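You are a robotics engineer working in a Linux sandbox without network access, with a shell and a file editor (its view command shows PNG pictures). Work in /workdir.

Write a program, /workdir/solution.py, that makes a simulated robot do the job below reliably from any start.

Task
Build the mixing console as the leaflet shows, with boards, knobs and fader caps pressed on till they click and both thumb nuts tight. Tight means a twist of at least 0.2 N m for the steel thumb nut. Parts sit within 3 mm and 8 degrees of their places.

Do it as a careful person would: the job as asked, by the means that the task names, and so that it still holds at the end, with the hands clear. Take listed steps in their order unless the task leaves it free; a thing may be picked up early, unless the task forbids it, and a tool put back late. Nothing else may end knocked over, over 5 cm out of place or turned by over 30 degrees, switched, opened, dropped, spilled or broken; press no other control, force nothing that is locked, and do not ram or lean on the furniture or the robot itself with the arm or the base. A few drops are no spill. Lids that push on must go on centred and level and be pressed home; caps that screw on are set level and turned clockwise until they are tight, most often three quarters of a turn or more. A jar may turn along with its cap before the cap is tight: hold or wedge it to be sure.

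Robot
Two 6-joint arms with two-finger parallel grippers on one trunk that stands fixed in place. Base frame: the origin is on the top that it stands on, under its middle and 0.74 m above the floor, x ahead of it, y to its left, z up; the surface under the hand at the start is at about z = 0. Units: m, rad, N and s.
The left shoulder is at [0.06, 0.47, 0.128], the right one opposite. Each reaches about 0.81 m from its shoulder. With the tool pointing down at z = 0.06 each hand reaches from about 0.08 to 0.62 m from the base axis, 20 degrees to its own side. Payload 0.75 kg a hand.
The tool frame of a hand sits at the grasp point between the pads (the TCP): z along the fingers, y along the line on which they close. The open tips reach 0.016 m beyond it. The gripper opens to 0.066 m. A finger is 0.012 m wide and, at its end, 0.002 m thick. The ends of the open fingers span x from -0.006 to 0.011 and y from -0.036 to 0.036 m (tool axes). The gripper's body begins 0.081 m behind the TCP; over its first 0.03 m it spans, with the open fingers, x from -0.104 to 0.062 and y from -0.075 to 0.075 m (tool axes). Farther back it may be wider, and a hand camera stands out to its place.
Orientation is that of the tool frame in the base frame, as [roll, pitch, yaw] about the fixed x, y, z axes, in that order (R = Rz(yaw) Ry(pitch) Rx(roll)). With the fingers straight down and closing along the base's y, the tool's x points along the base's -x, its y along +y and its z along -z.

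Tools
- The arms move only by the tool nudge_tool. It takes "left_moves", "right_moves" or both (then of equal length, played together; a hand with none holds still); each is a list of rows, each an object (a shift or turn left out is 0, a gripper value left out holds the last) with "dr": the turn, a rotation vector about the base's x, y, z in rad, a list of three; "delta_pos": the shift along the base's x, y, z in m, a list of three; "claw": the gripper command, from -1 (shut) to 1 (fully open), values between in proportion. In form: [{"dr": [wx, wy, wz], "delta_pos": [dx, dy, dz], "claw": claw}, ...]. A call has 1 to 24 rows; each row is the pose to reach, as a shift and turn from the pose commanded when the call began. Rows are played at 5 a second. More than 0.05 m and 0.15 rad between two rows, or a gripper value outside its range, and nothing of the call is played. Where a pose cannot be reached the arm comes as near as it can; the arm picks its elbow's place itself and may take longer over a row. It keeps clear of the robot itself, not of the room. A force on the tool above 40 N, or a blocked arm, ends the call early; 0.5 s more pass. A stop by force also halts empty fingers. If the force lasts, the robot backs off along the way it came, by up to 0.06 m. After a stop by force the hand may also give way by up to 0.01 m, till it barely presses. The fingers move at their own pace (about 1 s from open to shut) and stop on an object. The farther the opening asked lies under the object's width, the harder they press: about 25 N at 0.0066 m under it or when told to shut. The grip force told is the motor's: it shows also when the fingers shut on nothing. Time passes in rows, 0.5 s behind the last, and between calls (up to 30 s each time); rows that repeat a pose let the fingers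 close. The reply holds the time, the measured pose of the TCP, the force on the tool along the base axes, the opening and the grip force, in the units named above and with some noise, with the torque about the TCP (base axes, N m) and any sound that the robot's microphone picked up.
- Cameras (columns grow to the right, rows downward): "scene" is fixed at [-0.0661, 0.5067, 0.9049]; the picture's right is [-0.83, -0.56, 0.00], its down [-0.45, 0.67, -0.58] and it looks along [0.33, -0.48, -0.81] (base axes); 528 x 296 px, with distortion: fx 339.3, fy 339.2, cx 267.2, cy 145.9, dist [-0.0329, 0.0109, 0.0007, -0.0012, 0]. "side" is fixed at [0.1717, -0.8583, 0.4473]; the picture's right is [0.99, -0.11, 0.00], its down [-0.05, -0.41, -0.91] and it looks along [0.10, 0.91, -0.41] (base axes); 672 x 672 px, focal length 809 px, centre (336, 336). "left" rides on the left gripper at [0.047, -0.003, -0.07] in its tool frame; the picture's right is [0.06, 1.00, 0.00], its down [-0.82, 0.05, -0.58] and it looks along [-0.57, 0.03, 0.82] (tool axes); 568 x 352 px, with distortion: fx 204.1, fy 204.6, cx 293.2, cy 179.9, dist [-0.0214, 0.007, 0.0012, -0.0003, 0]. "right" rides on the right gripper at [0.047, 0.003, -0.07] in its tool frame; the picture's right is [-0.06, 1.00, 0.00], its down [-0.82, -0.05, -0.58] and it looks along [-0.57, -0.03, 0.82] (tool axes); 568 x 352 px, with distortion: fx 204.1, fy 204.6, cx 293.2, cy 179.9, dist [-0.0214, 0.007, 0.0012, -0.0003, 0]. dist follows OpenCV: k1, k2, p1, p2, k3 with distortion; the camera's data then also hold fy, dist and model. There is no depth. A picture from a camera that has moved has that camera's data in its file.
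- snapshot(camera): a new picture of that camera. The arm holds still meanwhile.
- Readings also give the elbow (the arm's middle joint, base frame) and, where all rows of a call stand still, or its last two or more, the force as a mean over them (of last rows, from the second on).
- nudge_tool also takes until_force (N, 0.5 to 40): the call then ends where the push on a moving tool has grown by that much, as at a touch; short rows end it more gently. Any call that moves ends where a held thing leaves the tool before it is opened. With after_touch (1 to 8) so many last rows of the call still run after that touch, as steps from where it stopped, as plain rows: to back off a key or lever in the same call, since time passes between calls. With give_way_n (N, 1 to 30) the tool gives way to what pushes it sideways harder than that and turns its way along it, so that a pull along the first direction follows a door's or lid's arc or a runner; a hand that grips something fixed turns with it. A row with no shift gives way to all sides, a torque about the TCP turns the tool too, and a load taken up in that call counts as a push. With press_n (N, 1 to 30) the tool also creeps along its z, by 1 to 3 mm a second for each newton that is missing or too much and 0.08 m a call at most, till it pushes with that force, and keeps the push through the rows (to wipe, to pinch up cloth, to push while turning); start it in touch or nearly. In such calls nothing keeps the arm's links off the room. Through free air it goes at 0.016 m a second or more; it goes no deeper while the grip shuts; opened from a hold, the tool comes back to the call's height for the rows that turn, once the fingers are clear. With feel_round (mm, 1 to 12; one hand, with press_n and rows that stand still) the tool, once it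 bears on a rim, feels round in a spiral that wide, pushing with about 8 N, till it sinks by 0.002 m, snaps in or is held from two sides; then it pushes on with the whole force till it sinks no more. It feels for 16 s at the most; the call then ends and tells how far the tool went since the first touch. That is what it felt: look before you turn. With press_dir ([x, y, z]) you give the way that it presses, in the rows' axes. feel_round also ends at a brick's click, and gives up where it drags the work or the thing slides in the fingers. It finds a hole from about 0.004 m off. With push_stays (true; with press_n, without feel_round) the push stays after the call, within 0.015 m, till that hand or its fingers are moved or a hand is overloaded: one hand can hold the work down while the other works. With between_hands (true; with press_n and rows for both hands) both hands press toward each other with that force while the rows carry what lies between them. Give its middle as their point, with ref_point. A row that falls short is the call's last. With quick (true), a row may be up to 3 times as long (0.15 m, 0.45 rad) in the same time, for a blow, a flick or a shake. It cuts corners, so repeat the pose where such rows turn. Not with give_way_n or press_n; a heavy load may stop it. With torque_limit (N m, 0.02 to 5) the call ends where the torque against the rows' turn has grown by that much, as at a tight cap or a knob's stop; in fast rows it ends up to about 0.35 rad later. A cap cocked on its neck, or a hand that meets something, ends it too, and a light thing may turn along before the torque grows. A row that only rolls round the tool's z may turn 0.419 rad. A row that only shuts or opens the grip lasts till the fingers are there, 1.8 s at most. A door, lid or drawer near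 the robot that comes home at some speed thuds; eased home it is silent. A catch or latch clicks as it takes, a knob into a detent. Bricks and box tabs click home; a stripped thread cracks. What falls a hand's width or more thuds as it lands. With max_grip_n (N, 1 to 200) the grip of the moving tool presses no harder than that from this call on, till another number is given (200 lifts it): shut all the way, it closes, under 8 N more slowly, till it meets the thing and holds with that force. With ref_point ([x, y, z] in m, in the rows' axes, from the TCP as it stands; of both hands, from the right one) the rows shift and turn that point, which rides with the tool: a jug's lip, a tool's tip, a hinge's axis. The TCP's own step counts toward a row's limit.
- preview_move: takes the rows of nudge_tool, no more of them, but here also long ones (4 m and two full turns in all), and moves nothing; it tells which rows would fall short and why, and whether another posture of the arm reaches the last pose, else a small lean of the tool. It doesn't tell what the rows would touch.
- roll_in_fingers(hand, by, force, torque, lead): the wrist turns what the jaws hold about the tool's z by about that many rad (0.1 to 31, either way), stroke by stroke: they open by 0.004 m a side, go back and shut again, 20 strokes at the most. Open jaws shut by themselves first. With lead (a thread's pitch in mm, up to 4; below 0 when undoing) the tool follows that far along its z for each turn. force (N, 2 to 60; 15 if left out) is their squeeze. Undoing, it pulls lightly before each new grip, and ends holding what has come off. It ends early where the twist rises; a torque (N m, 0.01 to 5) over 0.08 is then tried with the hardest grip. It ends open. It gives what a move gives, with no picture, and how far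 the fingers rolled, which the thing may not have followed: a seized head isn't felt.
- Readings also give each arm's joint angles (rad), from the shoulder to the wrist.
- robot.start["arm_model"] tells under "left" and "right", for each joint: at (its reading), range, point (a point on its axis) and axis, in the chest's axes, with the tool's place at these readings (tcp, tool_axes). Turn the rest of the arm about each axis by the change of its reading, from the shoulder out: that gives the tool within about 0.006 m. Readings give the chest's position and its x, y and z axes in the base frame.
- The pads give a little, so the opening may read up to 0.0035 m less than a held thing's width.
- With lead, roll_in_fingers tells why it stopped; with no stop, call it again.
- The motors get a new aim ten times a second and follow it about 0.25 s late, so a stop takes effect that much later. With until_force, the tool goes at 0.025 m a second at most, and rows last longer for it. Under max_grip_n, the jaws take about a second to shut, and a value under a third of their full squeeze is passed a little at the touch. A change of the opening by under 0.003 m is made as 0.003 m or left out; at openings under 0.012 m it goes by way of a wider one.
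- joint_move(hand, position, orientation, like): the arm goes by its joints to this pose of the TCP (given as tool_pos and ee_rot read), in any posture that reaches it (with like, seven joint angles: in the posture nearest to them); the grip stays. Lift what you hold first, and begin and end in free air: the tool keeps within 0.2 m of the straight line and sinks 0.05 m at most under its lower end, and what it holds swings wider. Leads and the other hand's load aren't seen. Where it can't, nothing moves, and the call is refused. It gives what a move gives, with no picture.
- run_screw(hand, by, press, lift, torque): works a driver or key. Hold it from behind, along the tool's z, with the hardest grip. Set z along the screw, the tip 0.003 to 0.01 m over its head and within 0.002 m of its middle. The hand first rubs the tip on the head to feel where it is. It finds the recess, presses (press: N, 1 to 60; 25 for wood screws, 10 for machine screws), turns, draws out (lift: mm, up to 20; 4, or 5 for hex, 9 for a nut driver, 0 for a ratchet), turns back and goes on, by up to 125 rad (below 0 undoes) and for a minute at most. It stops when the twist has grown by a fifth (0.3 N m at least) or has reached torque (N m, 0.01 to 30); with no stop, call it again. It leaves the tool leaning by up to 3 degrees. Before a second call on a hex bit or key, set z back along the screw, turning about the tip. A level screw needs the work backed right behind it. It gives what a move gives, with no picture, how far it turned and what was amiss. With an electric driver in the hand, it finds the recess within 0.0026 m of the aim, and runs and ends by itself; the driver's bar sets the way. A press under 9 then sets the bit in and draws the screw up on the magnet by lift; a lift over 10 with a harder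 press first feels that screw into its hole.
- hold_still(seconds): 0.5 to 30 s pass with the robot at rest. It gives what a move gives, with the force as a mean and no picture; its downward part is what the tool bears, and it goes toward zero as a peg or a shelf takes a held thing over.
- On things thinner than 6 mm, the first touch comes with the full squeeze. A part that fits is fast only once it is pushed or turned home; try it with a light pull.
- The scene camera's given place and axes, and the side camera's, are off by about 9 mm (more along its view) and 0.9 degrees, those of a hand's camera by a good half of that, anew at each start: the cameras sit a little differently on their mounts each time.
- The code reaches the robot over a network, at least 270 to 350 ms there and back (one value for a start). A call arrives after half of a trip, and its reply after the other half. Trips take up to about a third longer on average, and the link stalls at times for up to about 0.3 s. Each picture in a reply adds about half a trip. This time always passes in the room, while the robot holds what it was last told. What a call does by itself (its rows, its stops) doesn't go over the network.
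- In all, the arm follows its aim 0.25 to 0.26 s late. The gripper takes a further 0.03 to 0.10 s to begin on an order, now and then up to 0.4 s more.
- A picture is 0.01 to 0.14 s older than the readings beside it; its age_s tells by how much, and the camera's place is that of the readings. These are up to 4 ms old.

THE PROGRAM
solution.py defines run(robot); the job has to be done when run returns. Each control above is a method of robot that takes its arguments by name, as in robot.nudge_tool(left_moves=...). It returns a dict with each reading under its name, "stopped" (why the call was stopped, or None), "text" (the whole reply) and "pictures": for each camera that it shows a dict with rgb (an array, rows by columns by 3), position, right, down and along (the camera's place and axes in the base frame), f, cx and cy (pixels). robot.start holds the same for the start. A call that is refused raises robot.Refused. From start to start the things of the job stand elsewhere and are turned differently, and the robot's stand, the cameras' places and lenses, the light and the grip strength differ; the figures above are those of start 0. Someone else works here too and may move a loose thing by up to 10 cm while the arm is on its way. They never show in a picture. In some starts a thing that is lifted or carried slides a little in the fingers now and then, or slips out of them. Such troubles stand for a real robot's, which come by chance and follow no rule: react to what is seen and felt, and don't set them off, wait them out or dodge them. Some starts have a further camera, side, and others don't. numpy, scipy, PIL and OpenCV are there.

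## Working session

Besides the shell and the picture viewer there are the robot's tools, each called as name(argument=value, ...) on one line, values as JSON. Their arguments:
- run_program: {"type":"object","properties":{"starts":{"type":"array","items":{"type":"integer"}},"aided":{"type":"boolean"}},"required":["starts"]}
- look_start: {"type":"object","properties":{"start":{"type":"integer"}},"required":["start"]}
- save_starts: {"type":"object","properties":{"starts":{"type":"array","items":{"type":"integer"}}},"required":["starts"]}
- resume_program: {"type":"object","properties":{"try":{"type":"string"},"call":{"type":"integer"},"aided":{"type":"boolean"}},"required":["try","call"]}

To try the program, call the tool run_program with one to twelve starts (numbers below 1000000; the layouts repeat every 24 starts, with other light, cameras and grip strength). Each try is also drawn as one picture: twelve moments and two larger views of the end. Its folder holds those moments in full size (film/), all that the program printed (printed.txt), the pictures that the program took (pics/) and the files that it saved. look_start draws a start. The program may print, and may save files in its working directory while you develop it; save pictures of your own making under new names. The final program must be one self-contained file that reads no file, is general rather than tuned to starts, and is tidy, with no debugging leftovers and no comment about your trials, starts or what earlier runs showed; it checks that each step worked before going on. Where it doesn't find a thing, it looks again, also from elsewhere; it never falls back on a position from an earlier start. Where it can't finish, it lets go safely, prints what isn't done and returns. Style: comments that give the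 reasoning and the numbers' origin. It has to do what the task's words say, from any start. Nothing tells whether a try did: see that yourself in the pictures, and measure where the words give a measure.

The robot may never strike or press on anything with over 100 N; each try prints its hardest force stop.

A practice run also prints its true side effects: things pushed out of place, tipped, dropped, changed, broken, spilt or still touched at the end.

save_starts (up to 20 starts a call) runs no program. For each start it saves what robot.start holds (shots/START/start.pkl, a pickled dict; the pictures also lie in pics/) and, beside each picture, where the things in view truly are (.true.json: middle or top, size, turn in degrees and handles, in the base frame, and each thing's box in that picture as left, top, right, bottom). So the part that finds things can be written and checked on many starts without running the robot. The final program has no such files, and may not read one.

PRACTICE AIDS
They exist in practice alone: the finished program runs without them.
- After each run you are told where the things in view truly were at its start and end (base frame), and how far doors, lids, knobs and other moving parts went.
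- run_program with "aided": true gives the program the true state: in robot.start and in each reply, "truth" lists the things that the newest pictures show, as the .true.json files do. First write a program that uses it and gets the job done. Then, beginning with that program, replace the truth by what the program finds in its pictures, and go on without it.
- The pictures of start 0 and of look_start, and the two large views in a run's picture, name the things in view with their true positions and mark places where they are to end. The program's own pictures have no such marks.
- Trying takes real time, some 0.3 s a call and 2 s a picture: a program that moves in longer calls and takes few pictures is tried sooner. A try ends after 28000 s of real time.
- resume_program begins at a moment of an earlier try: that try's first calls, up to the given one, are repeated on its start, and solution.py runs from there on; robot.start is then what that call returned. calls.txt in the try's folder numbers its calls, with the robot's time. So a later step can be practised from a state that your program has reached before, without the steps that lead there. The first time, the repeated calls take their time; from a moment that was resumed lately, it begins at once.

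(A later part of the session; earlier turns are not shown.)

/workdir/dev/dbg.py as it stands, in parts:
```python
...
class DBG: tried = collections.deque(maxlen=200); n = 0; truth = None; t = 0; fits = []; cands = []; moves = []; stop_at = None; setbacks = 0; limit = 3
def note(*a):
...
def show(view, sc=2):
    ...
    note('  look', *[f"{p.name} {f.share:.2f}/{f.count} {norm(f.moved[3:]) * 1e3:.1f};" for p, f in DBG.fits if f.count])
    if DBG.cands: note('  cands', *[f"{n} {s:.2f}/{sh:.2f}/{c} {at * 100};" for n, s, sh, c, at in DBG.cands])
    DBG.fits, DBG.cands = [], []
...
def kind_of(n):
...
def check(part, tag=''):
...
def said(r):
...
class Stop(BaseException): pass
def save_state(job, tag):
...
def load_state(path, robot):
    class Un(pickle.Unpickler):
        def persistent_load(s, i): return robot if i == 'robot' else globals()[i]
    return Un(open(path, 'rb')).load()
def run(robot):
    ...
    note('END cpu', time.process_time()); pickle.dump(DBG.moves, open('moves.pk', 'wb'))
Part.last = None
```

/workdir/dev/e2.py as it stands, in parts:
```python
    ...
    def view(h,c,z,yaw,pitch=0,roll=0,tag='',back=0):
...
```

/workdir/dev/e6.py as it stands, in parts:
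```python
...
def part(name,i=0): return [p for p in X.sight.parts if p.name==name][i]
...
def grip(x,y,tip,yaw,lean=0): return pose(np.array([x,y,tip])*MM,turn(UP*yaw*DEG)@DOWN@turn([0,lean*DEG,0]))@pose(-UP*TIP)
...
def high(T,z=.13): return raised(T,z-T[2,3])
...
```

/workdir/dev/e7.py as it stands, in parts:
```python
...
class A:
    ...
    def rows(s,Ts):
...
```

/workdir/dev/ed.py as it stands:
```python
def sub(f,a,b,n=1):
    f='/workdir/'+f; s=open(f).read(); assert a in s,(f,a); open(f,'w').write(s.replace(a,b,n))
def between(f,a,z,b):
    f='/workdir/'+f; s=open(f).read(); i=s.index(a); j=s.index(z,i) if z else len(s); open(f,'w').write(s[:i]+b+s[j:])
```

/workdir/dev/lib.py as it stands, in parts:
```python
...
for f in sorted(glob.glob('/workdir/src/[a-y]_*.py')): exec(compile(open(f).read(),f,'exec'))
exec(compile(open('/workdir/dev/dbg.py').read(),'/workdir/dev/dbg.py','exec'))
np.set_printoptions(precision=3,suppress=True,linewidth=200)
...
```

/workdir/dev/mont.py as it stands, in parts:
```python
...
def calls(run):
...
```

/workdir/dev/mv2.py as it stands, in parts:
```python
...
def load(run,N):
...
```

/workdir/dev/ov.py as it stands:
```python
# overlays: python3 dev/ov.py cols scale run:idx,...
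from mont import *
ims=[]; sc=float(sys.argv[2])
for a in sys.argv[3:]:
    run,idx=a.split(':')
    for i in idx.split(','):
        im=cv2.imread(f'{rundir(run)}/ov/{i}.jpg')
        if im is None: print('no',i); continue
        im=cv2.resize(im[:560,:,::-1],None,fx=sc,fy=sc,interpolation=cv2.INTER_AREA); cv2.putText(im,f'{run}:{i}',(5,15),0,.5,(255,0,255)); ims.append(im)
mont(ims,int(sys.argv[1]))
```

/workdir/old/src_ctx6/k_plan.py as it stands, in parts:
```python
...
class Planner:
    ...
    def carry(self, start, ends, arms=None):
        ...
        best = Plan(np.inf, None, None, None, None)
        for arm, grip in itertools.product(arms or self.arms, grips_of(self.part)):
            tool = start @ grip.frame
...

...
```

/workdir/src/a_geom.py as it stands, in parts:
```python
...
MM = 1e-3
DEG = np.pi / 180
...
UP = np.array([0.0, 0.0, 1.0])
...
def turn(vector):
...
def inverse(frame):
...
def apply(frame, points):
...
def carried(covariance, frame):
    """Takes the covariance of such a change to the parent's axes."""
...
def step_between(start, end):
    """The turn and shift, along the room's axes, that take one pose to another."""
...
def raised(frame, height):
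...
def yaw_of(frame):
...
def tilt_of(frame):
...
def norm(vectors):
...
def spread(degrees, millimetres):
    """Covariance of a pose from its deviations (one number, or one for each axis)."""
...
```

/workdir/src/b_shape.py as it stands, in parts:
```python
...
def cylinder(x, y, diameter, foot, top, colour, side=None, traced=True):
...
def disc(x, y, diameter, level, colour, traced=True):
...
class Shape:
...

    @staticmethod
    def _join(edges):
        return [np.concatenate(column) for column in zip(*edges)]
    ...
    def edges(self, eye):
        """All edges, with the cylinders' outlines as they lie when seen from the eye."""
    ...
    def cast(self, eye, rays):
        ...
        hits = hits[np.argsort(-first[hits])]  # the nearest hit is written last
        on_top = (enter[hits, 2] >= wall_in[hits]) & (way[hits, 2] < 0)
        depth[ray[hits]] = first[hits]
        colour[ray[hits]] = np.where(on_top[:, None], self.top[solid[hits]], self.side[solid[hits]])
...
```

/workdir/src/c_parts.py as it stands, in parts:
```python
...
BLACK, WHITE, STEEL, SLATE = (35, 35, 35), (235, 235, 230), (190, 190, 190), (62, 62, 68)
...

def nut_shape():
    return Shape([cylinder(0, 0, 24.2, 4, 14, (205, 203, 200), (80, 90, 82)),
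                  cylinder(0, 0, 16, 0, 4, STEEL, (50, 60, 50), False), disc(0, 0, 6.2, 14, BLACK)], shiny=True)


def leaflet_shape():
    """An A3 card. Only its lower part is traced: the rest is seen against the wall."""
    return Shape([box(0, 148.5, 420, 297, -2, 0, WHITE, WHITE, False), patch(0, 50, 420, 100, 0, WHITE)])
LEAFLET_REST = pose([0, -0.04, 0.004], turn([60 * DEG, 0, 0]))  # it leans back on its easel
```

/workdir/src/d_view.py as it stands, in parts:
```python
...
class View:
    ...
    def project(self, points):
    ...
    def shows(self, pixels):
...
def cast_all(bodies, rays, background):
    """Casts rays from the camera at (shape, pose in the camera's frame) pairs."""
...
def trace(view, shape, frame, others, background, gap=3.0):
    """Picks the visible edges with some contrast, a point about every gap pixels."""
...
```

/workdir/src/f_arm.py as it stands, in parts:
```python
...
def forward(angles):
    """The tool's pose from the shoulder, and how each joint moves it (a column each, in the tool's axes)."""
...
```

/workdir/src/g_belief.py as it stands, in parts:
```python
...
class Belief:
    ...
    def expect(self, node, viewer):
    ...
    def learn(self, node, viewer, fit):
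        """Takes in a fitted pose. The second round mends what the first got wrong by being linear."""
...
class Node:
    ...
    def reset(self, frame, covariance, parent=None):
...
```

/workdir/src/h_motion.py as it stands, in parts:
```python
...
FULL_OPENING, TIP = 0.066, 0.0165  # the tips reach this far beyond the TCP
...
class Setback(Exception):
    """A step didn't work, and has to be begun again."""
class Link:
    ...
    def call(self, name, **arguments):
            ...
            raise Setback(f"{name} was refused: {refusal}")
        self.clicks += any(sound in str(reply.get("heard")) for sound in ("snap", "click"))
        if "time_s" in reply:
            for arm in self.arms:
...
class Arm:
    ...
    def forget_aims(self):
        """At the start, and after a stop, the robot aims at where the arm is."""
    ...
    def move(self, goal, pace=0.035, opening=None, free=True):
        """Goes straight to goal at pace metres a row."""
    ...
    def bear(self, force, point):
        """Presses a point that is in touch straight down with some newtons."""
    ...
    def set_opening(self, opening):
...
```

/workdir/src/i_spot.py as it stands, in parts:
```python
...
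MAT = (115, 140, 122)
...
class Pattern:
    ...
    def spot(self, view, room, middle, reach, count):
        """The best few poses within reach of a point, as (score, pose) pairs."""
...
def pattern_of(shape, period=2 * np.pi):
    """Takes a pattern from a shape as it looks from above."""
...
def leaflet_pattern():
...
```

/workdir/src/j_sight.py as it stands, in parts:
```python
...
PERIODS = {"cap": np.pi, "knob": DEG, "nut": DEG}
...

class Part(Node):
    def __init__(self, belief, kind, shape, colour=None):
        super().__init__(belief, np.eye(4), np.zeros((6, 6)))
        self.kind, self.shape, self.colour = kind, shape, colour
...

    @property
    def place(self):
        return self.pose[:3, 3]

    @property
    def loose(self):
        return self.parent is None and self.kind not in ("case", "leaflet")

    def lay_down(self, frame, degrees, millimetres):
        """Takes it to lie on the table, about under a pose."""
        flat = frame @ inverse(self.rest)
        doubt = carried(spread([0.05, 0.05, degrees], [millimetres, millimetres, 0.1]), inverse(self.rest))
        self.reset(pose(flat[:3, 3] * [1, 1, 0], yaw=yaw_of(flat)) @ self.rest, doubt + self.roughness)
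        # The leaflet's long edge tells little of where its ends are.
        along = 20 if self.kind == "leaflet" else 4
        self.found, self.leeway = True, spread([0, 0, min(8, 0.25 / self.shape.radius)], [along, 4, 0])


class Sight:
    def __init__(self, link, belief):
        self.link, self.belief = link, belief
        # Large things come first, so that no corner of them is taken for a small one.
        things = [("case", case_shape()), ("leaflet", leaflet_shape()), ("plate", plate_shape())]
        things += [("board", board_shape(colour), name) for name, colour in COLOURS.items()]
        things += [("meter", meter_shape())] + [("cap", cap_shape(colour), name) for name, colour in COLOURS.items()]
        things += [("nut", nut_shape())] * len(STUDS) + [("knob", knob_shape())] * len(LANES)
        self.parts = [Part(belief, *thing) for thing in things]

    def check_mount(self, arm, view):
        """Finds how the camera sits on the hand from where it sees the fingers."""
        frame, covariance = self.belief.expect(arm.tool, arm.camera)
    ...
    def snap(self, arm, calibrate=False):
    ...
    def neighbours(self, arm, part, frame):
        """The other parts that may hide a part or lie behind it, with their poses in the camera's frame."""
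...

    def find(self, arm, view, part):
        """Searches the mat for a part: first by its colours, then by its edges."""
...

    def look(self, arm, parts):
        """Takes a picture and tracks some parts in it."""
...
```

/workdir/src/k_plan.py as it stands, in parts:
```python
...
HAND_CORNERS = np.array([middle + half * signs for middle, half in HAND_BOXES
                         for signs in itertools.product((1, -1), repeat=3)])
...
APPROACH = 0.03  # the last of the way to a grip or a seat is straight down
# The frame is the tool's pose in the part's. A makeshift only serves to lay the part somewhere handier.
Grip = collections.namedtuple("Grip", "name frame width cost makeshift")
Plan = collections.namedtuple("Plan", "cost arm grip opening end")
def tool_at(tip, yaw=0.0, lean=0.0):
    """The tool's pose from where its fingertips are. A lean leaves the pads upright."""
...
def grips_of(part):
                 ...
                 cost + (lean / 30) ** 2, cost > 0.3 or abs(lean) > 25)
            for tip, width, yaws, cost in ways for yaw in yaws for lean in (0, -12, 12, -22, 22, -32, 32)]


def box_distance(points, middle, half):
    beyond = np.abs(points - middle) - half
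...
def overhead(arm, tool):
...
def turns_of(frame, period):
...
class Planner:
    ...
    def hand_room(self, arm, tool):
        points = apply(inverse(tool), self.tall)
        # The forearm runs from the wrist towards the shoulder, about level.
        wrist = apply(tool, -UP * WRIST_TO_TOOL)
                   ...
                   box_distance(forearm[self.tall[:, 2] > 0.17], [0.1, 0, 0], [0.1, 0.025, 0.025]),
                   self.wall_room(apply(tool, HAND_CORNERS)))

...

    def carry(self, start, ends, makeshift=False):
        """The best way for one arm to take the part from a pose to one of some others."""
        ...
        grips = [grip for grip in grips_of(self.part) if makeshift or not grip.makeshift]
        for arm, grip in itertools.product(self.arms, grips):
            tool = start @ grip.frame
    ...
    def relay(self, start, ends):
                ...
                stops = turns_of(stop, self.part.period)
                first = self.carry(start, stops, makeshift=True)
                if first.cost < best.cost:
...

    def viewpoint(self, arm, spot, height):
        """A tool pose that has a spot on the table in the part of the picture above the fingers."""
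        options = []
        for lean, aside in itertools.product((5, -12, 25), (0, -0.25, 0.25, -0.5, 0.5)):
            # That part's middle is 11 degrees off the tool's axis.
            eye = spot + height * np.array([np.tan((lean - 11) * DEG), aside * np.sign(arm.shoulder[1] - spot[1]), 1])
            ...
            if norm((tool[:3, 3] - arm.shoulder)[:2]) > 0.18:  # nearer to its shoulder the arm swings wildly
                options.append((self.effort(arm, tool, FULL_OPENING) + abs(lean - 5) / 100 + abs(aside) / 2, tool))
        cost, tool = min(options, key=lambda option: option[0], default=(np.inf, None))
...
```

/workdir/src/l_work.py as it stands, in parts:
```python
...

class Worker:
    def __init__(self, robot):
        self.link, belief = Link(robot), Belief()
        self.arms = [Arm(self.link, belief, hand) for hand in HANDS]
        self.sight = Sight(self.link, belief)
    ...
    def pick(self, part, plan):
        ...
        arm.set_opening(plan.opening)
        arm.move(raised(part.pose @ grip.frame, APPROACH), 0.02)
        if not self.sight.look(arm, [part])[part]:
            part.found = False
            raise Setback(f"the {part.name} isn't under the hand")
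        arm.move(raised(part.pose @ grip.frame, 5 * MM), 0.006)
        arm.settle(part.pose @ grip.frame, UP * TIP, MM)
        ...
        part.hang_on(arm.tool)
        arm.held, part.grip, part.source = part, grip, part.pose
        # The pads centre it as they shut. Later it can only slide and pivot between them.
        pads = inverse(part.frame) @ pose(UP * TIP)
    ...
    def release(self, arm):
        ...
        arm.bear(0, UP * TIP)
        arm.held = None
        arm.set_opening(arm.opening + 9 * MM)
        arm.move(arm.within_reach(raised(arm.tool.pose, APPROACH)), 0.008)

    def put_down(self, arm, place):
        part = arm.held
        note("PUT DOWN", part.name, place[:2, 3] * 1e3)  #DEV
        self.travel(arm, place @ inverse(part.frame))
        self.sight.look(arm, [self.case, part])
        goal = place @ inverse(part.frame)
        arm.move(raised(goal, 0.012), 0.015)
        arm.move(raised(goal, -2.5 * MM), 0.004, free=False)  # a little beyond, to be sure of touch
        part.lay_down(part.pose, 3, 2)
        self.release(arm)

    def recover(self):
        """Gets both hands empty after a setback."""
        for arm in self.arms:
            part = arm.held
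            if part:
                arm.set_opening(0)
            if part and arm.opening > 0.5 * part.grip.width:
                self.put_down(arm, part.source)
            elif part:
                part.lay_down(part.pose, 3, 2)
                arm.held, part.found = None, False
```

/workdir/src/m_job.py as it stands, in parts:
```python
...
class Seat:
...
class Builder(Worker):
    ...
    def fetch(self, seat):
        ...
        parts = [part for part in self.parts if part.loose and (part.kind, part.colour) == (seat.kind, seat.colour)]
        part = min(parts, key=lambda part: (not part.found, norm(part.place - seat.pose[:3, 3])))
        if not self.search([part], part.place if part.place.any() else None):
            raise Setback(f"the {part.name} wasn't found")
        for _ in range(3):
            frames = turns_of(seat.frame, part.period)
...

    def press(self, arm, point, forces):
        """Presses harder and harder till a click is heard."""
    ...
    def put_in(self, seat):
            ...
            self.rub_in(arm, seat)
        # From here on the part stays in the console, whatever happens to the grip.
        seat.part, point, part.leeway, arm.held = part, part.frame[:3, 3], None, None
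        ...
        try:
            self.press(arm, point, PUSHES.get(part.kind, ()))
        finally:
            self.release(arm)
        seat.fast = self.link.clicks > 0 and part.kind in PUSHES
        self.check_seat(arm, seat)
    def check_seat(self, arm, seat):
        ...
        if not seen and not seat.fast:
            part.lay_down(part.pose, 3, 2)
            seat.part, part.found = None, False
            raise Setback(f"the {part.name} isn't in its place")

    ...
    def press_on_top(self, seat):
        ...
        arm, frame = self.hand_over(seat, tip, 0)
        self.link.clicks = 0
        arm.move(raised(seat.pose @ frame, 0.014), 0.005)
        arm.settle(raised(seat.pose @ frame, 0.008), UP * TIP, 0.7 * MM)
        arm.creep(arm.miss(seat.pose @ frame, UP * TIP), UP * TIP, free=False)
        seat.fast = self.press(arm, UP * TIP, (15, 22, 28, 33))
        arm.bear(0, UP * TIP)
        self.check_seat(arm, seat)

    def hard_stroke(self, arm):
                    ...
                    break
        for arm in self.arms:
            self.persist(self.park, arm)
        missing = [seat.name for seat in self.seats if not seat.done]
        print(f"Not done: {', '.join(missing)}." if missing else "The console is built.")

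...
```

```bash
cd /workdir/dev; cat > e8.py <<'E'
from ed import *
# ---- shapes
sub('src/b_shape.py','''        on_top = (enter[hits, 2] >= wall_in[hits]) & (way[hits, 2] < 0)
''','''        on_top = enter[hits, 2] >= wall_in[hits]
''')
sub('src/b_shape.py','''    @staticmethod
    def _join(edges):''','''    def resting(self, axes):
        """Its pose when it is turned to some axes and let down on the table."""
        return pose(-np.r_[(axes @ self.centre)[:2], (self.skin @ axes[2]).min()], axes)

    @staticmethod
    def _join(edges):''')
between('src/c_parts.py','def nut_shape','def leaflet_shape','''def nut_shape():
    colours = (205, 203, 200), (80, 90, 82)
    return Shape([cylinder(0, 0, 24.2, 4, 14, *colours), cylinder(0, 0, 16, 0, 4, *colours),
                  disc(0, 0, 6.2, 14, BLACK), disc(0, 0, 6.2, -0.02, BLACK)], shiny=True)


''')
# ---- link
sub('src/h_motion.py','''        self.clicks += any(sound in str(reply.get("heard")) for sound in ("snap", "click"))
''','''        heard = str(reply.get("heard"))
        self.clicks += heard.count("snap") + heard.count("click") - heard.count("pop")  # it pops as it comes loose
''')
# ---- parts
between('src/j_sight.py','\n\nclass Part(Node)','    @property\n    def place','''# How else a small part can lie after a fall: its turn about z, then its tilt about x (degrees).
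TUMBLES = {"nut": [(0, 90), (0, 180)], "knob": [(0, 90), (0, 180)], "cap": [(90, 90), (90, 180), (0, 90)]}
# A large part doesn't tumble, but it may come to lie askew on other things, about this high.
PERCHES = (0.005, 0.025, 0.045)


class Part(Node):
    def __init__(self, belief, kind, shape, colour=None):
        super().__init__(belief, np.eye(4), np.zeros((6, 6)))
        self.kind, self.shape, self.colour = kind, shape, colour
        self.name = f"{colour} {kind}" if colour else kind
        self.period = PERIODS.get(kind, 2 * np.pi)
        self.rest = LEAFLET_REST if kind == "leaflet" else np.eye(4)  # its pose over a spot on the table
        self.pattern = leaflet_pattern() if kind == "leaflet" else pattern_of(shape, self.period)
        self.roughness = spread(2, 3) * (kind == "leaflet")  # of the easel's lean and ledge
        self.found, self.fallen = False, False
        self.leeway = None  # how it may slide unseen
        self.best_share = 0.0  # of its edges that matched since it was picked up
        self.grip, self.source, self.failures = None, None, collections.Counter()

''')
between('src/j_sight.py','    def lay_down(self','\n\nclass Sight','''    @property
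    def perched(self):
        return self.fallen and self.kind not in TUMBLES

    @property
    def unevenness(self):
        return spread([7, 7, 0], [0, 0, 12]) * self.perched

    def rests(self):
        """The ways in which it may lie, each with the turns that it has to be tried in."""
        if not self.fallen:
            return [(self.rest, [0])]
        return [(np.eye(4), [0])] + [
            (self.shape.resting(turn([tilt * DEG, 0, 0]) @ turn(UP * yaw * DEG)),
             np.arange(0, self.period if tilt == 180 else 2 * np.pi, 30 * DEG)) for yaw, tilt in TUMBLES.get(self.kind, ())]

    def lay_down(self, frame, degrees, millimetres):
        """Takes it to be at rest, about under a pose."""
        flat, back = frame @ inverse(self.rest), inverse(self.rest)
        doubt = carried(spread([0.05, 0.05, degrees], [millimetres, millimetres, 0.1]), back)
        self.reset(pose(flat[:3, 3] * [1, 1, 0], yaw=yaw_of(flat)) @ self.rest, doubt + self.roughness + self.unevenness)
        # The leaflet's long edge tells little of where its ends are.
        along = 20 if self.kind == "leaflet" else 4
        self.found, self.leeway = True, carried(spread([0, 0, min(8, 0.25 / self.shape.radius)], [along, 4, 0]), back)

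    def lose(self):
        """Takes it to have fallen, somewhere near where it was."""
        self.reset(pose(self.place), np.zeros((6, 6)))
        self.found, self.fallen = False, True
''')
between('src/j_sight.py','    def find(self','    def look(self','''    def spots(self, arm, view, part, level):
        """Where, at some level, the colours speak for a part and no other is known to be: scores and poses."""
        camera, pattern = arm.camera.pose, part.pattern
        room = inverse(camera) @ pose(UP * level)
        # A cut-off corner of a large thing can look like a small one, so those have to show whole.
        least_shown = np.interp(pattern.radius, (0.04, 0.07, 0.12), (0.93, 0.65, 0.5))
        least_score = np.interp(pattern.radius, (0.02, 0.07), (0.45, 0.25)) * (0.7 if part.fallen else 1)
        for score, place in pattern.spot(view, room, camera[:3, 3], 1.15 * camera[2, 3], 5):
            points = apply(room @ place, pattern.points)
            bodies = [(other.shape, seen) for other, seen in self.neighbours(arm, part, room @ place @ part.rest)
                      if other.shape.radius >= part.shape.radius]
            free = part.perched or np.isinf(cast_all(bodies, points.mean(axis=0, keepdims=True), MAT)[0][0])
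            if score > least_score and free and view.shows(view.project(points)).mean() > least_shown:
                yield score, inverse(camera) @ place

    def find(self, arm, view, part):
        """Searches a picture for a part: first by its colours, then by its edges."""
        camera, covariance = self.belief.expect(arm.camera, None)
        pattern, tilt = part.pattern, np.sqrt(np.trace(covariance[:3, :3]) / 3)
        slip = max(0.7 * pattern.step, 0.1 * pattern.radius)
        doubt = spread(np.array([tilt, tilt, 0.7 * pattern.step / pattern.radius]) / DEG,
                       np.array([slip, slip, 0.1 * pattern.step]) / MM) + part.unevenness
        fits = []
        for level in PERCHES if part.perched else (0,):
            for (score, place), (rest, yaws) in itertools.product(self.spots(arm, view, part, level), part.rests()):
                for yaw in yaws:
                    frame = place @ pose(UP * level, yaw=yaw) @ rest
                    eye = np.r_[0, 0, 0, inverse(frame)[:3, 3]]
                    fit = self.fit(arm, view, part, frame, carried(doubt, inverse(rest)) + np.outer(eye, eye) * (0.01 + tilt) ** 2)
                    DBG.cands.append((part.name + f"@{tilt_of(rest) / DEG:.0f},{level}" * part.fallen, score, fit.share, fit.count, (camera @ place)[:2, 3])); DBG.tried.append((part, fit, frame))  #DEV
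                    if fit.share > 0.7:
                        fits.append((score * fit.share ** 4, fit, raised(rest, level)))
        if fits:
            _, fit, part.rest = max(fits, key=lambda entry: entry[0])
            part.lay_down(camera @ fit.frame, 20, 50)
            self.belief.learn(part, arm.camera, fit)
            DBG.fits.append((part, fit)); check(part, "found")  #DEV

''')
sub('dev/dbg.py',"for n, s, sh, c, at in DBG.cands])","for n, s, sh, c, at in (DBG.cands if len(DBG.cands) < 30 else sorted(DBG.cands, key=lambda c: -c[2])[:30])])")
sub('dev/dbg.py',"    return Un(open(path, 'rb')).load()","""    job = Un(open(path, 'rb')).load()
    for a in job.arms:
        if a.picture_offsets and a.picture_offsets[0].ndim == 1: a.picture_offsets = []
    return job""")
sub('dev/dbg.py',"Part.last = None","Part.last = None; Part.fallen = False")
# ---- planning
sub('src/k_plan.py','''def box_distance(''','''def turning_grips(part):
    """Grips on a tumbled part with the pads on the axis that it has turned about, and the hand leaning far."""
    middle, width = apply(part.rest, part.shape.centre), np.ptp(apply(part.rest, part.shape.corners)[:, 0])
    return [Grip((yaw, lean), inverse(part.rest) @ tool_at(middle, yaw * DEG, lean * DEG) @ pose(UP * 2 * MM), width, 0, True)
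            for yaw in (90, 270) for lean in MOST_LEANS]


def box_distance(''')
sub('src/k_plan.py','''# The frame is the tool's pose''','''MOST_LEANS = (-41, 34)  # degrees at which the camera, or the block opposite it, still clears the table
# The frame is the tool's pose''')
sub('src/k_plan.py','''        points = apply(inverse(tool), self.tall)
''','''        corners = apply(tool, HAND_CORNERS)
        lowest = corners[:, 2].min()
        points = apply(inverse(tool), self.tall if lowest > 0.05 else self.points)
''')
sub('src/k_plan.py',"self.wall_room(apply(tool, HAND_CORNERS)))","self.wall_room(corners), 2 * (lowest - 0.01))")
between('src/k_plan.py','    def carry(self','        for arm, grip in itertools','''    def carry(self, start, ends, grips=None):
        """The best way for one arm to take the part from a pose to one of some others."""
        best = Plan(np.inf, None, None, None, None)
        grips = grips or [grip for grip in grips_of(self.part) if not grip.makeshift]
''')
sub('src/k_plan.py',"makeshift=True)","grips_of(self.part))")
E
python3 e8.py; cat > x3.py <<'E'
from lib import *
for l in (-45,-41,-34,-32,-22,22,32,34,41): print(l, (apply(tool_at(UP*.006,0,l*DEG),HAND_CORNERS)[:,2].reshape(4,8).min(1)*1e3).round())
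E
python3 x3.py
```

```text
-45 [48. 78. 11. 81.]
-41 [55. 83. 18. 90.]
-34 [ 66.  90.  30. 105.]
-32 [ 69.  92.  34. 109.]
-22 [ 82. 100.  51. 127.]
22 [ 82.  55.  87. 127.]
32 [ 69.  29.  85. 109.]
34 [ 66.  23.  84. 105.]
41 [55.  4. 81. 90.]
```

```bash
cd /workdir/dev; cat > e8.py <<'E'
from ed import *
between('src/k_plan.py','def turning_grips','def box_distance','''def tumbled_grips(part, leans, spin):
    """Grips round the middle of a tumbled part, with the pads on the axis that it has tilted about."""
    middle, width = apply(part.rest, part.shape.centre), np.ptp(apply(part.rest, part.shape.corners)[:, 0])
    return [Grip((yaw, lean), spin @ inverse(part.rest) @ tool_at(middle, yaw * DEG, lean * DEG) @ pose(UP * 2 * MM),
                 width, (lean / 60) ** 2, True) for yaw in (90, 270) for lean in leans]


''')
sub('src/k_plan.py','''    def viewpoint(self, arm, spot, height):
        """A tool pose that has a spot on the table in the part of the picture above the fingers."""
        options = []
        for lean, aside in itertools.product((5, -12, 25), (0, -0.25, 0.25, -0.5, 0.5)):
''','''    def righting(self):
        """The best way to turn a tumbled part back: a plan and the pose to let it go in.

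        It is taken with the hand leaning far one way, and let go with the hand leaning the other way;
        the rest of a quarter turn it tips by itself. If there is no room for that, it is moved as it lies.
        """
        part, best, place = self.part, Plan(np.inf, None, None, None, None), None
        places = [frame for free in self.free_places(0)[:4] for frame in turns_of(free, DEG)]
        spins = turns_of(np.eye(4), part.period if part.rest[2, 2] < -0.5 else 2 * np.pi)
        for angle, leans, extra in ((np.ptp(MOST_LEANS), MOST_LEANS, 0), (0, LEANS, 4)):
            rest = part.shape.resting(turn([-angle * DEG, 0, 0]) @ part.rest[:3, :3])
            for spin in spins:
                ends = [frame @ rest @ inverse(spin) for frame in places]
                plan = self.carry(part.pose, ends, tumbled_grips(part, leans, spin)) if extra < best.cost else best
                if plan.cost + extra < best.cost:
                    best, place = plan._replace(cost=plan.cost + extra), ends[plan.end]
        return best, place

    def viewpoint(self, arm, spot, height, leans=(5, -12, 25)):
        """A tool pose that has a spot in the part of the picture above the fingers."""
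        options = []
        for lean, aside in itertools.product(leans, (0, -0.25, 0.25, -0.5, 0.5)):
''')
sub('src/k_plan.py',"abs(lean - 5) / 100","abs(lean - leans[0]) / 100")
sub('src/k_plan.py',"for lean in (0, -12, 12, -22, 22, -32, 32)]","for lean in LEANS]")
sub('src/k_plan.py',"MOST_LEANS = (-41, 34)  # degrees at","LEANS = (0, -12, 12, -22, 22, -32, 32)  # degrees, about the line on which the fingers close\nMOST_LEANS = (-41, 34)  # at")
sub('src/j_sight.py','''    @property
    def perched(self):''','''    @property
    def upright(self):
        return self.rest[2, 2] > 0.9

    @property
    def perched(self):''')
sub('src/l_work.py','''        arm.move(raised(part.pose @ grip.frame, APPROACH), 0.02)
''','''        up = (part.pose @ inverse(part.rest))[:3, 2]
        arm.move(pose(up * APPROACH) @ part.pose @ grip.frame, 0.02)
''')
sub('src/l_work.py',"arm.move(raised(part.pose @ grip.frame, 5 * MM), 0.006)","arm.move(pose(up * 5 * MM) @ part.pose @ grip.frame, 0.006)")
sub('src/l_work.py','''        arm.held, part.grip, part.source = part, grip, part.pose
''','''        arm.held, part.grip = part, grip
        if not (part.upright and part.rest[2, 3]):  # it isn't put back on top of other things
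            part.source = part.pose
        if part.upright:
            part.fallen, part.rest = False, np.eye(4)
''')
sub('src/l_work.py','''                part.lay_down(part.pose, 3, 2)
                arm.held, part.found = None, False
''','''                arm.held = None
                part.lose()

    # After a fall

    def look_closely(self, part):
        """Finds a fallen part anew from near and aslant, where it shows best which way up it is."""
        for arm in sorted(self.arms, key=lambda arm: norm(arm.shoulder - part.place)):
            tool = self.planner().viewpoint(arm, part.place, CLOSE_VIEW, (-22, 36, -12, 25))
            if tool is not None:
                self.travel(arm, tool)
                arm.move(tool, 0.02)
                part.found = False
                self.sight.take_stock(arm, self.sight.snap(arm), [self.case, part])
                return

    def get_ready(self, part):
        """Makes sure that a part is found and stands upright."""
        for _ in range(8):
            if not self.search([part], part.place if part.place.any() else None):
                part.failures["search"] += 1
                raise Setback(f"the {part.name} wasn't found")
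            if part.fallen and not part.perched:
                self.look_closely(part)
            if part.found and part.upright:
                return
            if part.found:
                plan, stop = self.planner(part).righting()
                if plan.arm is None:
                    break
                note("RIGHTING", part.name, tilt_of(part.rest) / DEG, tilt_of(stop) / DEG, plan.cost, plan.arm.hand, plan.grip.name, stop[:3, 3] * 1e3)  #DEV
                self.travel(plan.arm, part.pose @ plan.grip.frame)
                self.pick(part, plan)
                self.put_down(plan.arm, stop)
                part.fallen = True
        raise Setback(f"the {part.name} can't be set upright")
''')
sub('src/l_work.py',"\n\n\nclass Worker","\nCLOSE_VIEW = 0.13  # from there a nut's collar is 3 pixels high\n\n\nclass Worker")
between('src/m_job.py','        part = min(parts, key','        for _ in range(3):','''        # One that has fallen comes first, as it may lie in the way.
        part = min(parts, key=lambda part: (part.failures["search"], not part.fallen, not part.found,
                                            norm(part.place - seat.pose[:3, 3])))
        self.get_ready(part)
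''')
sub('src/m_job.py','''            part.lay_down(part.pose, 3, 2)
            seat.part, part.found = None, False
''','''            seat.part = None
            part.lose()
''')
between('src/m_job.py','    def press(self','        # From here on','''    def press(self, arm, point, forces, clicks):
        """Presses harder and harder till the count of clicks has grown."""
        for force in forces:
            if self.link.clicks <= clicks:
                arm.bear(force, point)
                note("  press", force, arm.force, arm.tool.pose[:3, 3] * 1e3, self.link.clicks)  #DEV

    def put_in(self, seat):
        arm = self.fetch(seat)
        part, clicks = arm.held, self.link.clicks
        if part is self.plate and self.popped and not part.failures["popped"]:
            part.failures["popped"] += 1
            self.put_down(arm, part.source)
            self.press_again(("board",))
            return self.put_in(seat)
        try:
            self.insert(arm, seat)
            self.lower(arm, seat)
        except Setback:
            # A small part that slips out right over its seat may drop into it; the check below tells.
            if part is self.plate or norm(seat.offset(part)[3:5]) > 6 * MM or self.still_holds(arm):
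                raise
        if part is self.plate:
            self.rub_in(arm, seat)
''')
sub('src/m_job.py','''            self.press(arm, point, PUSHES.get(part.kind, ()))
''','''            self.press(arm, point, PUSHES.get(part.kind, ()) * (arm.opening > 0.5 * part.grip.width), clicks)
''')
sub('src/m_job.py',"seat.fast = self.link.clicks > 0 and part.kind in PUSHES","seat.fast = self.link.clicks > clicks and part.kind in PUSHES")
sub('src/m_job.py',"        self.link.clicks = 0\n","        clicks = self.link.clicks\n")
sub('src/m_job.py','''        seat.fast = self.press(arm, UP * TIP, (15, 22, 28, 33))
        arm.bear(0, UP * TIP)
        self.check_seat(arm, seat)
''','''        self.press(arm, UP * TIP, (15, 22, 28, 33), clicks)
        arm.bear(0, UP * TIP)
        seat.fast |= self.link.clicks > clicks
        self.check_seat(arm, seat)

    @property
    def popped(self):
        return self.link.clicks < sum(seat.fast and seat.kind in PUSHES for seat in self.seats)

    def press_again(self, kinds):
        """A knock has been heard to loosen some parts, so one after the other is pressed till as many have clicked."""
        for seat in self.seats:
            if seat.done and seat.kind in kinds and self.popped:
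                self.press_on_top(seat)
''')
sub('src/m_job.py','''                    break
        for arm in self.arms:
            self.persist(self.park''','''                    break
            self.persist(self.press_again, ("knob", "cap"))
        for arm in self.arms:
            self.persist(self.park''')
sub('src/m_job.py','''if not seat.done]
''','''if not seat.done] + ["a part that came loose again"] * self.popped
''')
between('src/l_work.py','    def recover(self','                self.put_down(arm, part.source)','''    def still_holds(self, arm):
        arm.set_opening(0)
        return arm.opening > 0.5 * arm.held.grip.width

    def recover(self):
        """Gets both hands empty after a setback."""
        for arm in self.arms:
            part = arm.held
            if part and self.still_holds(arm):
''')
E
python3 e8.py; cat > xd.py <<'E'
# drop experiment: KIND, DROPS (fractions of the travel to the seat at which the fingers go slack)
seat=[s for s in job.seats if s.kind==KIND and not s.done][0]
ts=Sight.take_stock
def take_stock(self,arm,view,parts=None):
    if any(p.fallen for p in self.parts):
        job.dev_view=(arm,view,DBG.truth); os.makedirs('sv',exist_ok=True)
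        with open(f'sv/{DBG.n}.pk','wb') as f: Pk(f).dump(job)
        del job.dev_view
    ts(self,arm,view,parts)
Sight.take_stock=take_stock
def truth(tag):
    note('X',tag,[(np.round(np.array(t['centre'])*1e3).astype(int).tolist(),t['yaw'],t['tilt']) for t in DBG.truth if (kind_of(t['name']) or [0])[0] in (KIND,'case')],'clicks',job.link.clicks)
def once(frac,off):
    arm=job.fetch(seat); part=arm.held; truth('fetched')
    if frac is None: return
    goal=overhead(arm,pose(np.r_[off,0]*MM)@seat.pose@inverse(part.frame))
    arm.move(overhead(arm,arm.tool.pose),.02)
    pl=Arm.play
    def play(self,aims,opening=None):
        Arm.play=pl
        k=max(1,int(round(frac*(len(aims)-4)))); aims=aims[:k+2]
        if len(aims)>20: pl(self,aims[:-18]); aims=aims[-18:]
        start=forward(self.aims)[0]; rows=[{"dr":s[:3].tolist(),"delta_pos":s[3:].tolist()} for s in (step_between(start,forward(a)[0]) for a in aims)]
        rows[-3]['claw']=float(2*(self.opening+.012)/FULL_OPENING-1); self.aims=aims[-1]
        said(self.link.call("nudge_tool",**{f"{self.hand}_moves":rows}))
    Arm.play=play
    arm.move(goal); arm.forget_aims(); job.recover(); job.link.call('snapshot',camera='scene'); truth('dropped'); save_state(job,'dropped')
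for frac,off in DROPS:
    if not job.persist(once,frac,off): raise Stop()
E
cd ..; ./mk '{"state":"/workdir/runs/030_start78/st/217.pk","stop_at":"front thumb nut","limit":6,"fix":"KIND=\"plate\";DROPS=[(.3,(0,0)),(.5,(0,0)),(.7,(0,0)),(1,(0,0))];exec(open(\"/workdir/dev/xd.py\").read())"}'
```

```text
(no output)
```

resume_program(try="030_start78", call=217, aided=true)

```text
start 78: the program ran to its end; ended at 662 s after 128 calls; force stops 0; side effects: none; picture: runs/032_start78/film.png
truly, at the start (base frame, m): console case middle [0.323, 0.03, 0.024], turned -91.0 degrees; needle meter middle [0.345, -0.373, 0.011], turned -97.0 degrees; faceplate middle [0.268, 0.343, 0.014], turned -94.0 degrees; red channel board middle [0.14, -0.073, 0.016], turned -65.0 degrees; yellow channel board middle [0.194, -0.173, 0.016], turned -84.0 degrees; green channel board middle [0.251, -0.268, 0.016], turned -74.0 degrees; blue channel board middle [0.163, -0.368, 0.016], turned -93.0 degrees; steel thumb nut middle [0.39, -0.172, 0.007], turned -110.0 degrees; steel thumb nut middle [0.392, -0.256, 0.007], turned -100.0 degrees; red fader cap middle [0.283, -0.19, 0.007], turned -92.0 degrees; console knob middle [0.451, 0.208, 0.009], turned -59.0 degrees; yellow fader cap middle [0.338, -0.3, 0.007], turned -118.0 degrees; console knob middle [0.52, 0.29, 0.009], turned -96.0 degrees; green fader cap middle [0.317, -0.145, 0.007], turned -94.0 degrees; console knob middle [0.39, 0.222, 0.009], turned -96.0 degrees; blue fader cap middle [0.342, -0.18, 0.007], turned -99.0 degrees
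truly, at the end (base frame, m): console case middle [0.323, 0.03, 0.024], turned -91.0 degrees; needle meter middle [0.382, 0.03, 0.017], turned -91.0 degrees; faceplate middle [0.323, 0.031, 0.042], turned -91.0 degrees; red channel board middle [0.307, 0.091, 0.028], turned -91.0 degrees; yellow channel board middle [0.306, 0.051, 0.028], turned -91.0 degrees; green channel board middle [0.305, 0.011, 0.028], turned -91.0 degrees; blue channel board middle [0.304, -0.029, 0.028], turned -91.0 degrees; steel thumb nut middle [0.39, -0.172, 0.007], turned -110.0 degrees; steel thumb nut middle [0.392, -0.256, 0.007], turned -100.0 degrees; red fader cap middle [0.283, -0.19, 0.007], turned -92.0 degrees; console knob middle [0.451, 0.208, 0.009], turned -59.0 degrees; yellow fader cap middle [0.338, -0.3, 0.007], turned -118.0 degrees; console knob middle [0.52, 0.29, 0.009], turned -96.0 degrees; green fader cap middle [0.317, -0.145, 0.007], turned -94.0 degrees; console knob middle [0.39, 0.222, 0.009], turned -96.0 degrees; blue fader cap middle [0.342, -0.18, 0.007], turned -99.0 degrees
Setback: the left arm stopped: stopped in row 8 (left hand): the held thing left the tool; the commanded pose is now the measured one.
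```

```bash
cd /workdir; W=260 ./nt 32.78 0 9999 ' X |cands|found|SETB|SAID|SEAT|PUT|shut plate|CRASH'
```

```text
226 CHECK shut plate est [266.5 342.9 13.5] true-est [1.5 0.1 0.5] yaw -93.52 -94.0 tilt 0.01 0
228 X fetched [([323, 30, 24], -91.0, 0), ([267, 344, 40], -94.0, 1)] clicks 1
230 SAID None | {}
232 X dropped [([323, 30, 24], -91.0, 0), ([288, 320, 14], -93.0, 0)] clicks 1
234 CHECK found plate est [287.2 320.1 14.] true-est [0.8 -0.1 0.] yaw -92.99 -93.0 tilt 0.2 0
234 cands plate@0,0.005 0.76/1.00/332 [28.7 31.8]; plate@0,0.005 0.58/0.34/364 [28.7 32.]; plate@0,0.005 0.53/0.22/184 [54.6 12.3]; plate@0,0.005 0.51/0.04/248 [55.7 18.2]; plate@0,0.005 0.50/0.12/334 [46.5 28.5]; plate@0,0.005 0.39/0.06/266 [46.2 27.1]; plate
242 CHECK shut plate est [287.2 319.8 13.8] true-est [0.8 -0.8 0.2] yaw -92.92 -93.0 tilt 0.19 0
244 X fetched [([323, 30, 24], -91.0, 0), ([288, 320, 36], -93.0, 3)] clicks 1
246 SAID None | {}
248 X dropped [([323, 30, 24], -91.0, 0), ([316, 279, 29], -93.0, 8)] clicks 1
250 CHECK found plate est [315.2 278.9 29.3] true-est [0.8 0.1 -0.3] yaw -92.43 -93.0 tilt 7.6 8
250 cands plate@0,0.005 0.51/0.10/209 [54.8 12.6]; plate@0,0.005 0.41/0.14/171 [47. 6.7]; plate@0,0.005 0.51/1.00/339 [31.8 27.5]; plate@0,0.005 0.42/0.09/285 [46.9 28.2]; plate@0,0.005 0.36/0.17/127 [43.8 -4.6]; plate@0,0.025 0.51/0.43/85 [54.7 8.5]; plate@0,
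259 CHECK shut plate est [315.3 278.8 29.2] true-est [0.7 0.2 -0.2] yaw -92.41 -93.0 tilt 7.6 8
261 X fetched [([323, 30, 24], -91.0, 0), ([315, 278, 54], -93.0, 6)] clicks 1
263 SAID None | {}
265 X dropped [([323, 30, 24], -91.0, 0), ([341, 190, 46], -93.0, 13)] clicks 1
268 CHECK found plate est [340.7 189.8 45.5] true-est [0.3 0.2 0.5] yaw -92.7 -93.0 tilt 13.17 13
268 cands plate@0,0.005 0.48/0.51/129 [58.7 8.7]; plate@0,0.005 0.36/0.07/250 [56. 20.]; plate@0,0.005 0.51/0.98/331 [35.3 18.7]; plate@0,0.005 0.36/0.11/220 [44.6 25.3]; plate@0,0.005 0.41/0.16/132 [45.9 -4.4]; plate@0,0.025 0.53/0.99/426 [34.5 18.2]; plate@0
276 CHECK shut plate est [340.7 189.9 45.3] true-est [0.3 0.1 0.7] yaw -92.6 -93.0 tilt 13.18 13
278 X fetched [([323, 30, 24], -91.0, 0), ([340, 192, 71], -93.0, 12)] clicks 1
280 SAID None | {}
282 X dropped [([323, 30, 24], -91.0, 0), ([341, 107, 59], -91.0, 4)] clicks 1
282 SEAT faceplate
284 CHECK found plate est [341. 107.2 59.2] true-est [-0. -0.2 -0.2] yaw -91.23 -91.0 tilt 3.84 4
284 cands plate@0,0.005 0.35/0.22/156 [41.8 -10.4]; plate@0,0.005 0.39/0.30/85 [31.7 -2.5]; plate@0,0.005 0.30/0.36/114 [32.1 8.6]; plate@0,0.005 0.34/0.20/107 [56.5 8.6]; plate@0,0.005 0.35/0.55/135 [58.5 9.7]; plate@0,0.025 0.43/0.39/364 [31.5 11.5]; plate@0
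294 CHECK shut plate est [341.3 107.2 59.] true-est [-0.3 -0.2 0.] yaw -91.26 -91.0 tilt 3.85 4
296 PUT DOWN plate [266.5 342.9]
300 SAID stopped in row 8 (left hand): the held thing left the tool; the commanded pose is now the measured one | stopped in row 8 (left hand): the held thing left the tool; the commanded pose is now the measured one {'stopped in row 8 (left hand)': 'the held 
300 SETBACK the left arm stopped: stopped in row 8 (left hand): the held thing left the tool; the commanded pose is now the measured one
304 cands plate@0,0.005 0.57/0.22/174 [53.4 7.1]; plate@0,0.005 0.43/0.05/430 [54. 18.4]; plate@0,0.005 0.49/0.21/208 [44.4 24.3]; plate@0,0.005 0.34/0.13/235 [42.7 19.9]; plate@0,0.025 0.51/0.16/180 [53.3 7.]; plate@0,0.025 0.45/0.07/395 [53.5 18.5]; plate@0,
306 cands plate@0,0.005 0.48/0.07/390 [39.7 24.8]; plate@0,0.005 0.44/0.06/305 [50.5 32.]; plate@0,0.005 0.49/0.03/271 [57.4 28.8]; plate@0,0.005 0.45/0.10/187 [67.7 17.4]; plate@0,0.005 0.48/0.10/299 [62.1 12.5]; plate@0,0.005 0.44/0.09/186 [68.4 16.8]; plate
308 cands plate@0,0.005 0.53/0.10/216 [39.5 26.7]; plate@0,0.005 0.45/0.16/292 [52.9 18.7]; plate@0,0.005 0.51/0.08/321 [49.1 14.]; plate@0,0.005 0.36/0.12/143 [57.7 8.1]; plate@0,0.005 0.30/0.11/130 [66.1 10.]; plate@0,0.005 0.32/0.05/147 [63.8 6.9]; plate@0,
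310 CHECK found plate est [410.9 171.5 48.3] true-est [1.1 0.5 -0.3] yaw -97.7 -98.0 tilt 17.18 17
310 cands plate@0,0.005 0.55/0.08/360 [52.2 30.1]; plate@0,0.005 0.51/0.06/417 [40. 27.3]; plate@0,0.005 0.53/0.09/213 [63.2 13.4]; plate@0,0.005 0.49/0.19/77 [68.1 17.9]; plate@0,0.005 0.43/0.11/369 [37.7 24.6]; plate@0,0.005 0.39/0.98/406 [43.2 17.1]; plate@
312 CHECK found knob est [520. 289.8 8.5] true-est [-0. 0.2 0.5] yaw 11.3 -96.0 tilt 0.0 0
312 CHECK found knob est [520. 289.8 8.5] true-est [-0. 0.2 0.5] yaw 11.3 -96.0 tilt 0.0 0
312 cands knob 0.46/1.00/14 [52. 28.1]; knob 0.46/1.00/14 [52. 28.1];
318 CHECK shut plate est [411. 171.5 48.5] true-est [1. 0.5 -0.5] yaw -97.73 -98.0 tilt 17.19 17
345 SEATED faceplate True False [-0.1 0. 0. -0.1 -0.3 -0.1]
345 SEAT front thumb nut
```

```bash
cd /workdir; W=200 ./nt 32.78 284 304 'PLAN|inhand|route|held|PUT|way|SEARCH'; cd dev; cat > x3.py <<'E'
from lib import *
np.set_printoptions(precision=1)
for n,name,k,r in calls('32.78'):
    if 294<=n<=302 and name!='snapshot': print(n,len(k.get('left_moves',[])),np.array(r['left_tool_pos'])*1e3,np.array(r['left_ee_rot'])/DEG,r['left_force'],r['left_opening'],r['time_s'])
E
python3 x3.py; python3 ov.py 2 .5 32.78:284,296,304,310
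```

```text
284 PLAN plate 0.05 left open 24.5 grip 0.0 margin 0.46 0.48 None
296 inhand plate [1.4 0.3 -0. 0.1 0.3 0.4] [0.1 -0.6 3.2] 11.7
296 CHECK held plate est [341.1 108.6 80.3] true-est [-0.1 -0.6 -0.3] yaw -91.14 -91.0 tilt 4.1 4
296 PUT DOWN plate [266.5 342.9]
297 route -58.79 -2.64 3
300 SAID stopped in row 8 (left hand): the held thing left the tool; the commanded pose is now the measured one | stopped in row 8 (left hand): the held thing left the tool; the commanded pose is now 
300 SETBACK the left arm stopped: stopped in row 8 (left hand): the held thing left the tool; the commanded pose is now the measured one
301 SEARCH [50.3 20.9 0.] 0.27 True ['plate']
304 SEARCH [59.3 20.9 0.] 0.27 False ['plate']
304 SEARCH [41.3 20.9 0.] 0.27 True ['plate']
294 1 [340.7 210.4  71. ] [177.5  -1.7   0.7] [-2.2, 1.4, -0.3] 0.0117 564.2
295 8 [339.9 211.   96.8] [177.9  -1.2   0.4] [1.0, 0.6, -3.4] 0.0117 566.6
297 6 [338.9 211.6 122.2] [178.4  -0.6  -0.1] [-1.7, 1.6, -4.6] 0.0117 569.2
298 8 [444.3 246.8 116.4] [177.6  -1.2  -1.3] [-0.8, -0.3, -3.2] 0.0117 573.1
299 5 [446.6 247.8 116.3] [175.3   1.8  -2.6] [1.7, -0.8, -1.8] 0.0117 574.9
300 22 [430.2 281.5 115.5] [178.    4.6  45.8] [-0.9, -0.1, 0.5] 0.0 578.6
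301 1 [430.2 281.4 115.5] [178.    4.6  45.8] [-0.6, 0.7, 0.2] 0.0 579.6
302 22 [457.1 205.5 201.2] [-176.7   10.2 -179.6] [-5.6, 4.1, -2.7] 0.066 584.9
```

View /workdir/v/a.png

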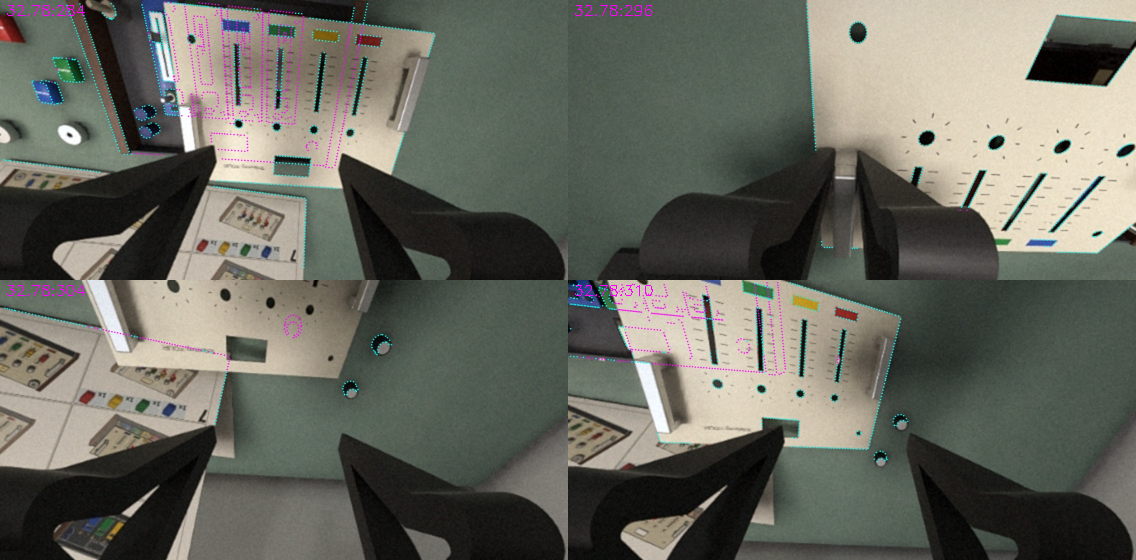

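```bash
cd /workdir; grep -h " route " runs/02[1-9]*/notes.txt runs/030*/notes.txt | awk '{print $4,$5}' | sort -n | head -8 | tr '\n' ';'; cd dev; cat > e8.py <<'E'
from ed import *
sub('src/j_sight.py','''    def lay_down(self, frame, degrees, millimetres):
        """Takes it to be at rest, about under a pose."""''','''    def lay_down(self, frame, degrees, millimetres, level=0.0):
        """Takes it to be at rest about under a pose."""''')
sub('src/j_sight.py',"pose(flat[:3, 3] * [1, 1, 0], yaw=yaw_of(flat))","pose([*flat[:2, 3], level], yaw=yaw_of(flat))")
sub('src/j_sight.py',"fit, raised(rest, level)))","fit, rest, level))")
sub('src/j_sight.py','''            _, fit, part.rest = max(fits, key=lambda entry: entry[0])
            part.lay_down(camera @ fit.frame, 20, 50)''','''            _, fit, part.rest, level = max(fits, key=lambda entry: entry[0])
            part.lay_down(camera @ fit.frame, 20, 50, level)''')
between('src/j_sight.py','            points = apply(room @ place, pattern.points)','    def find(','''            shown = view.shows(view.project(apply(room @ place, pattern.points))).mean()
            if score > least_score and shown > least_shown and self.is_free(arm, part, room @ place @ part.rest):
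                yield score, room @ place

''')
sub('src/j_sight.py','''    def spots(self''','''    def is_free(self, arm, part, frame):
        """Whether no thing as large as a part is known to show where it would, at a pose in the camera's frame."""
        bodies = [(other.shape, seen) for other, seen in self.neighbours(arm, part, frame)
                  if other.shape.radius >= part.shape.radius]
        return part.perched or np.isinf(cast_all(bodies, apply(frame, [part.shape.centre]), MAT)[0][0])

    def spots(self''')
sub('src/j_sight.py',"place @ pose(UP * level, yaw=yaw) @ rest","place @ pose(yaw=yaw) @ rest")
sub('src/j_sight.py',"                    if fit.share > 0.7:","                    if fit.share > 0.7 and self.is_free(arm, part, fit.frame):")
between('src/l_work.py','        if not (part.upright and','        # The pads centre','''        if part.perched:
            part.fallen = False
        else:
            part.source = part.pose
''')
between('src/l_work.py','    def get_ready(self',None,'''    def turn_back(self, part):
        plan, stop = self.planner(part).righting()
        if plan.arm is None:
            raise Setback(f"no arm can take the {part.name} as it lies")
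        note("RIGHTING", part.name, tilt_of(part.rest) / DEG, tilt_of(stop) / DEG, plan.cost, plan.arm.hand, plan.grip.name, stop[:3, 3] * 1e3)  #DEV
        self.travel(plan.arm, part.pose @ plan.grip.frame)
        self.pick(part, plan)
        self.put_down(plan.arm, stop)

    def lay_back(self, part):
        """Takes a part off the things that it has fallen on, and back to where it lay."""
        plan, stop = self.go_over(part, [part.source])
        part.source = part.source if stop is None else stop
        self.pick(part, plan)
        self.put_down(plan.arm, part.source)

    def get_ready(self, part):
        """Makes sure that a part is found, and lies level and the right way up."""
        for _ in range(8):
            if not self.search([part], part.place if part.place.any() else None):
                part.failures["search"] += 1
                raise Setback(f"the {part.name} wasn't found")
            if part.perched and part.place[2] > 4 * MM:
                self.lay_back(part)
            elif part.perched:
                part.fallen = False
            elif part.fallen:
                self.look_closely(part)
            if part.found and part.upright:
                return
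            if part.found:
                self.turn_back(part)
        raise Setback(f"the {part.name} can't be set upright")
''')
between('src/m_job.py','        if part is self.plate and self.popped','        try:\n            self.insert','')
sub('src/m_job.py','''        self.get_ready(part)
''','''        self.get_ready(part)
        if part is self.plate:
            self.press_again(("board",))
''')
E
python3 e8.py; cd ..; ./mk '{"state":"/workdir/runs/030_start77/st/253.pk","stop_at":"nut on","limit":6,"fix":"job.link.clicks=4;KIND=\"nut\";DROPS=[(.4,(0,0)),(.5,(-50,-150)),(.6,(100,-200)),(.6,(0,0)),(.5,(50,-250)),(.6,(0,0))];exec(open(\"/workdir/dev/xd.py\").read())"}'
```

```text
2.2 14.0;2.72 14.0;5.57 1.57;6.83 9.73;7.88 14.0;7.96 14.0;7.98 14.0;7.98 14.0;
```

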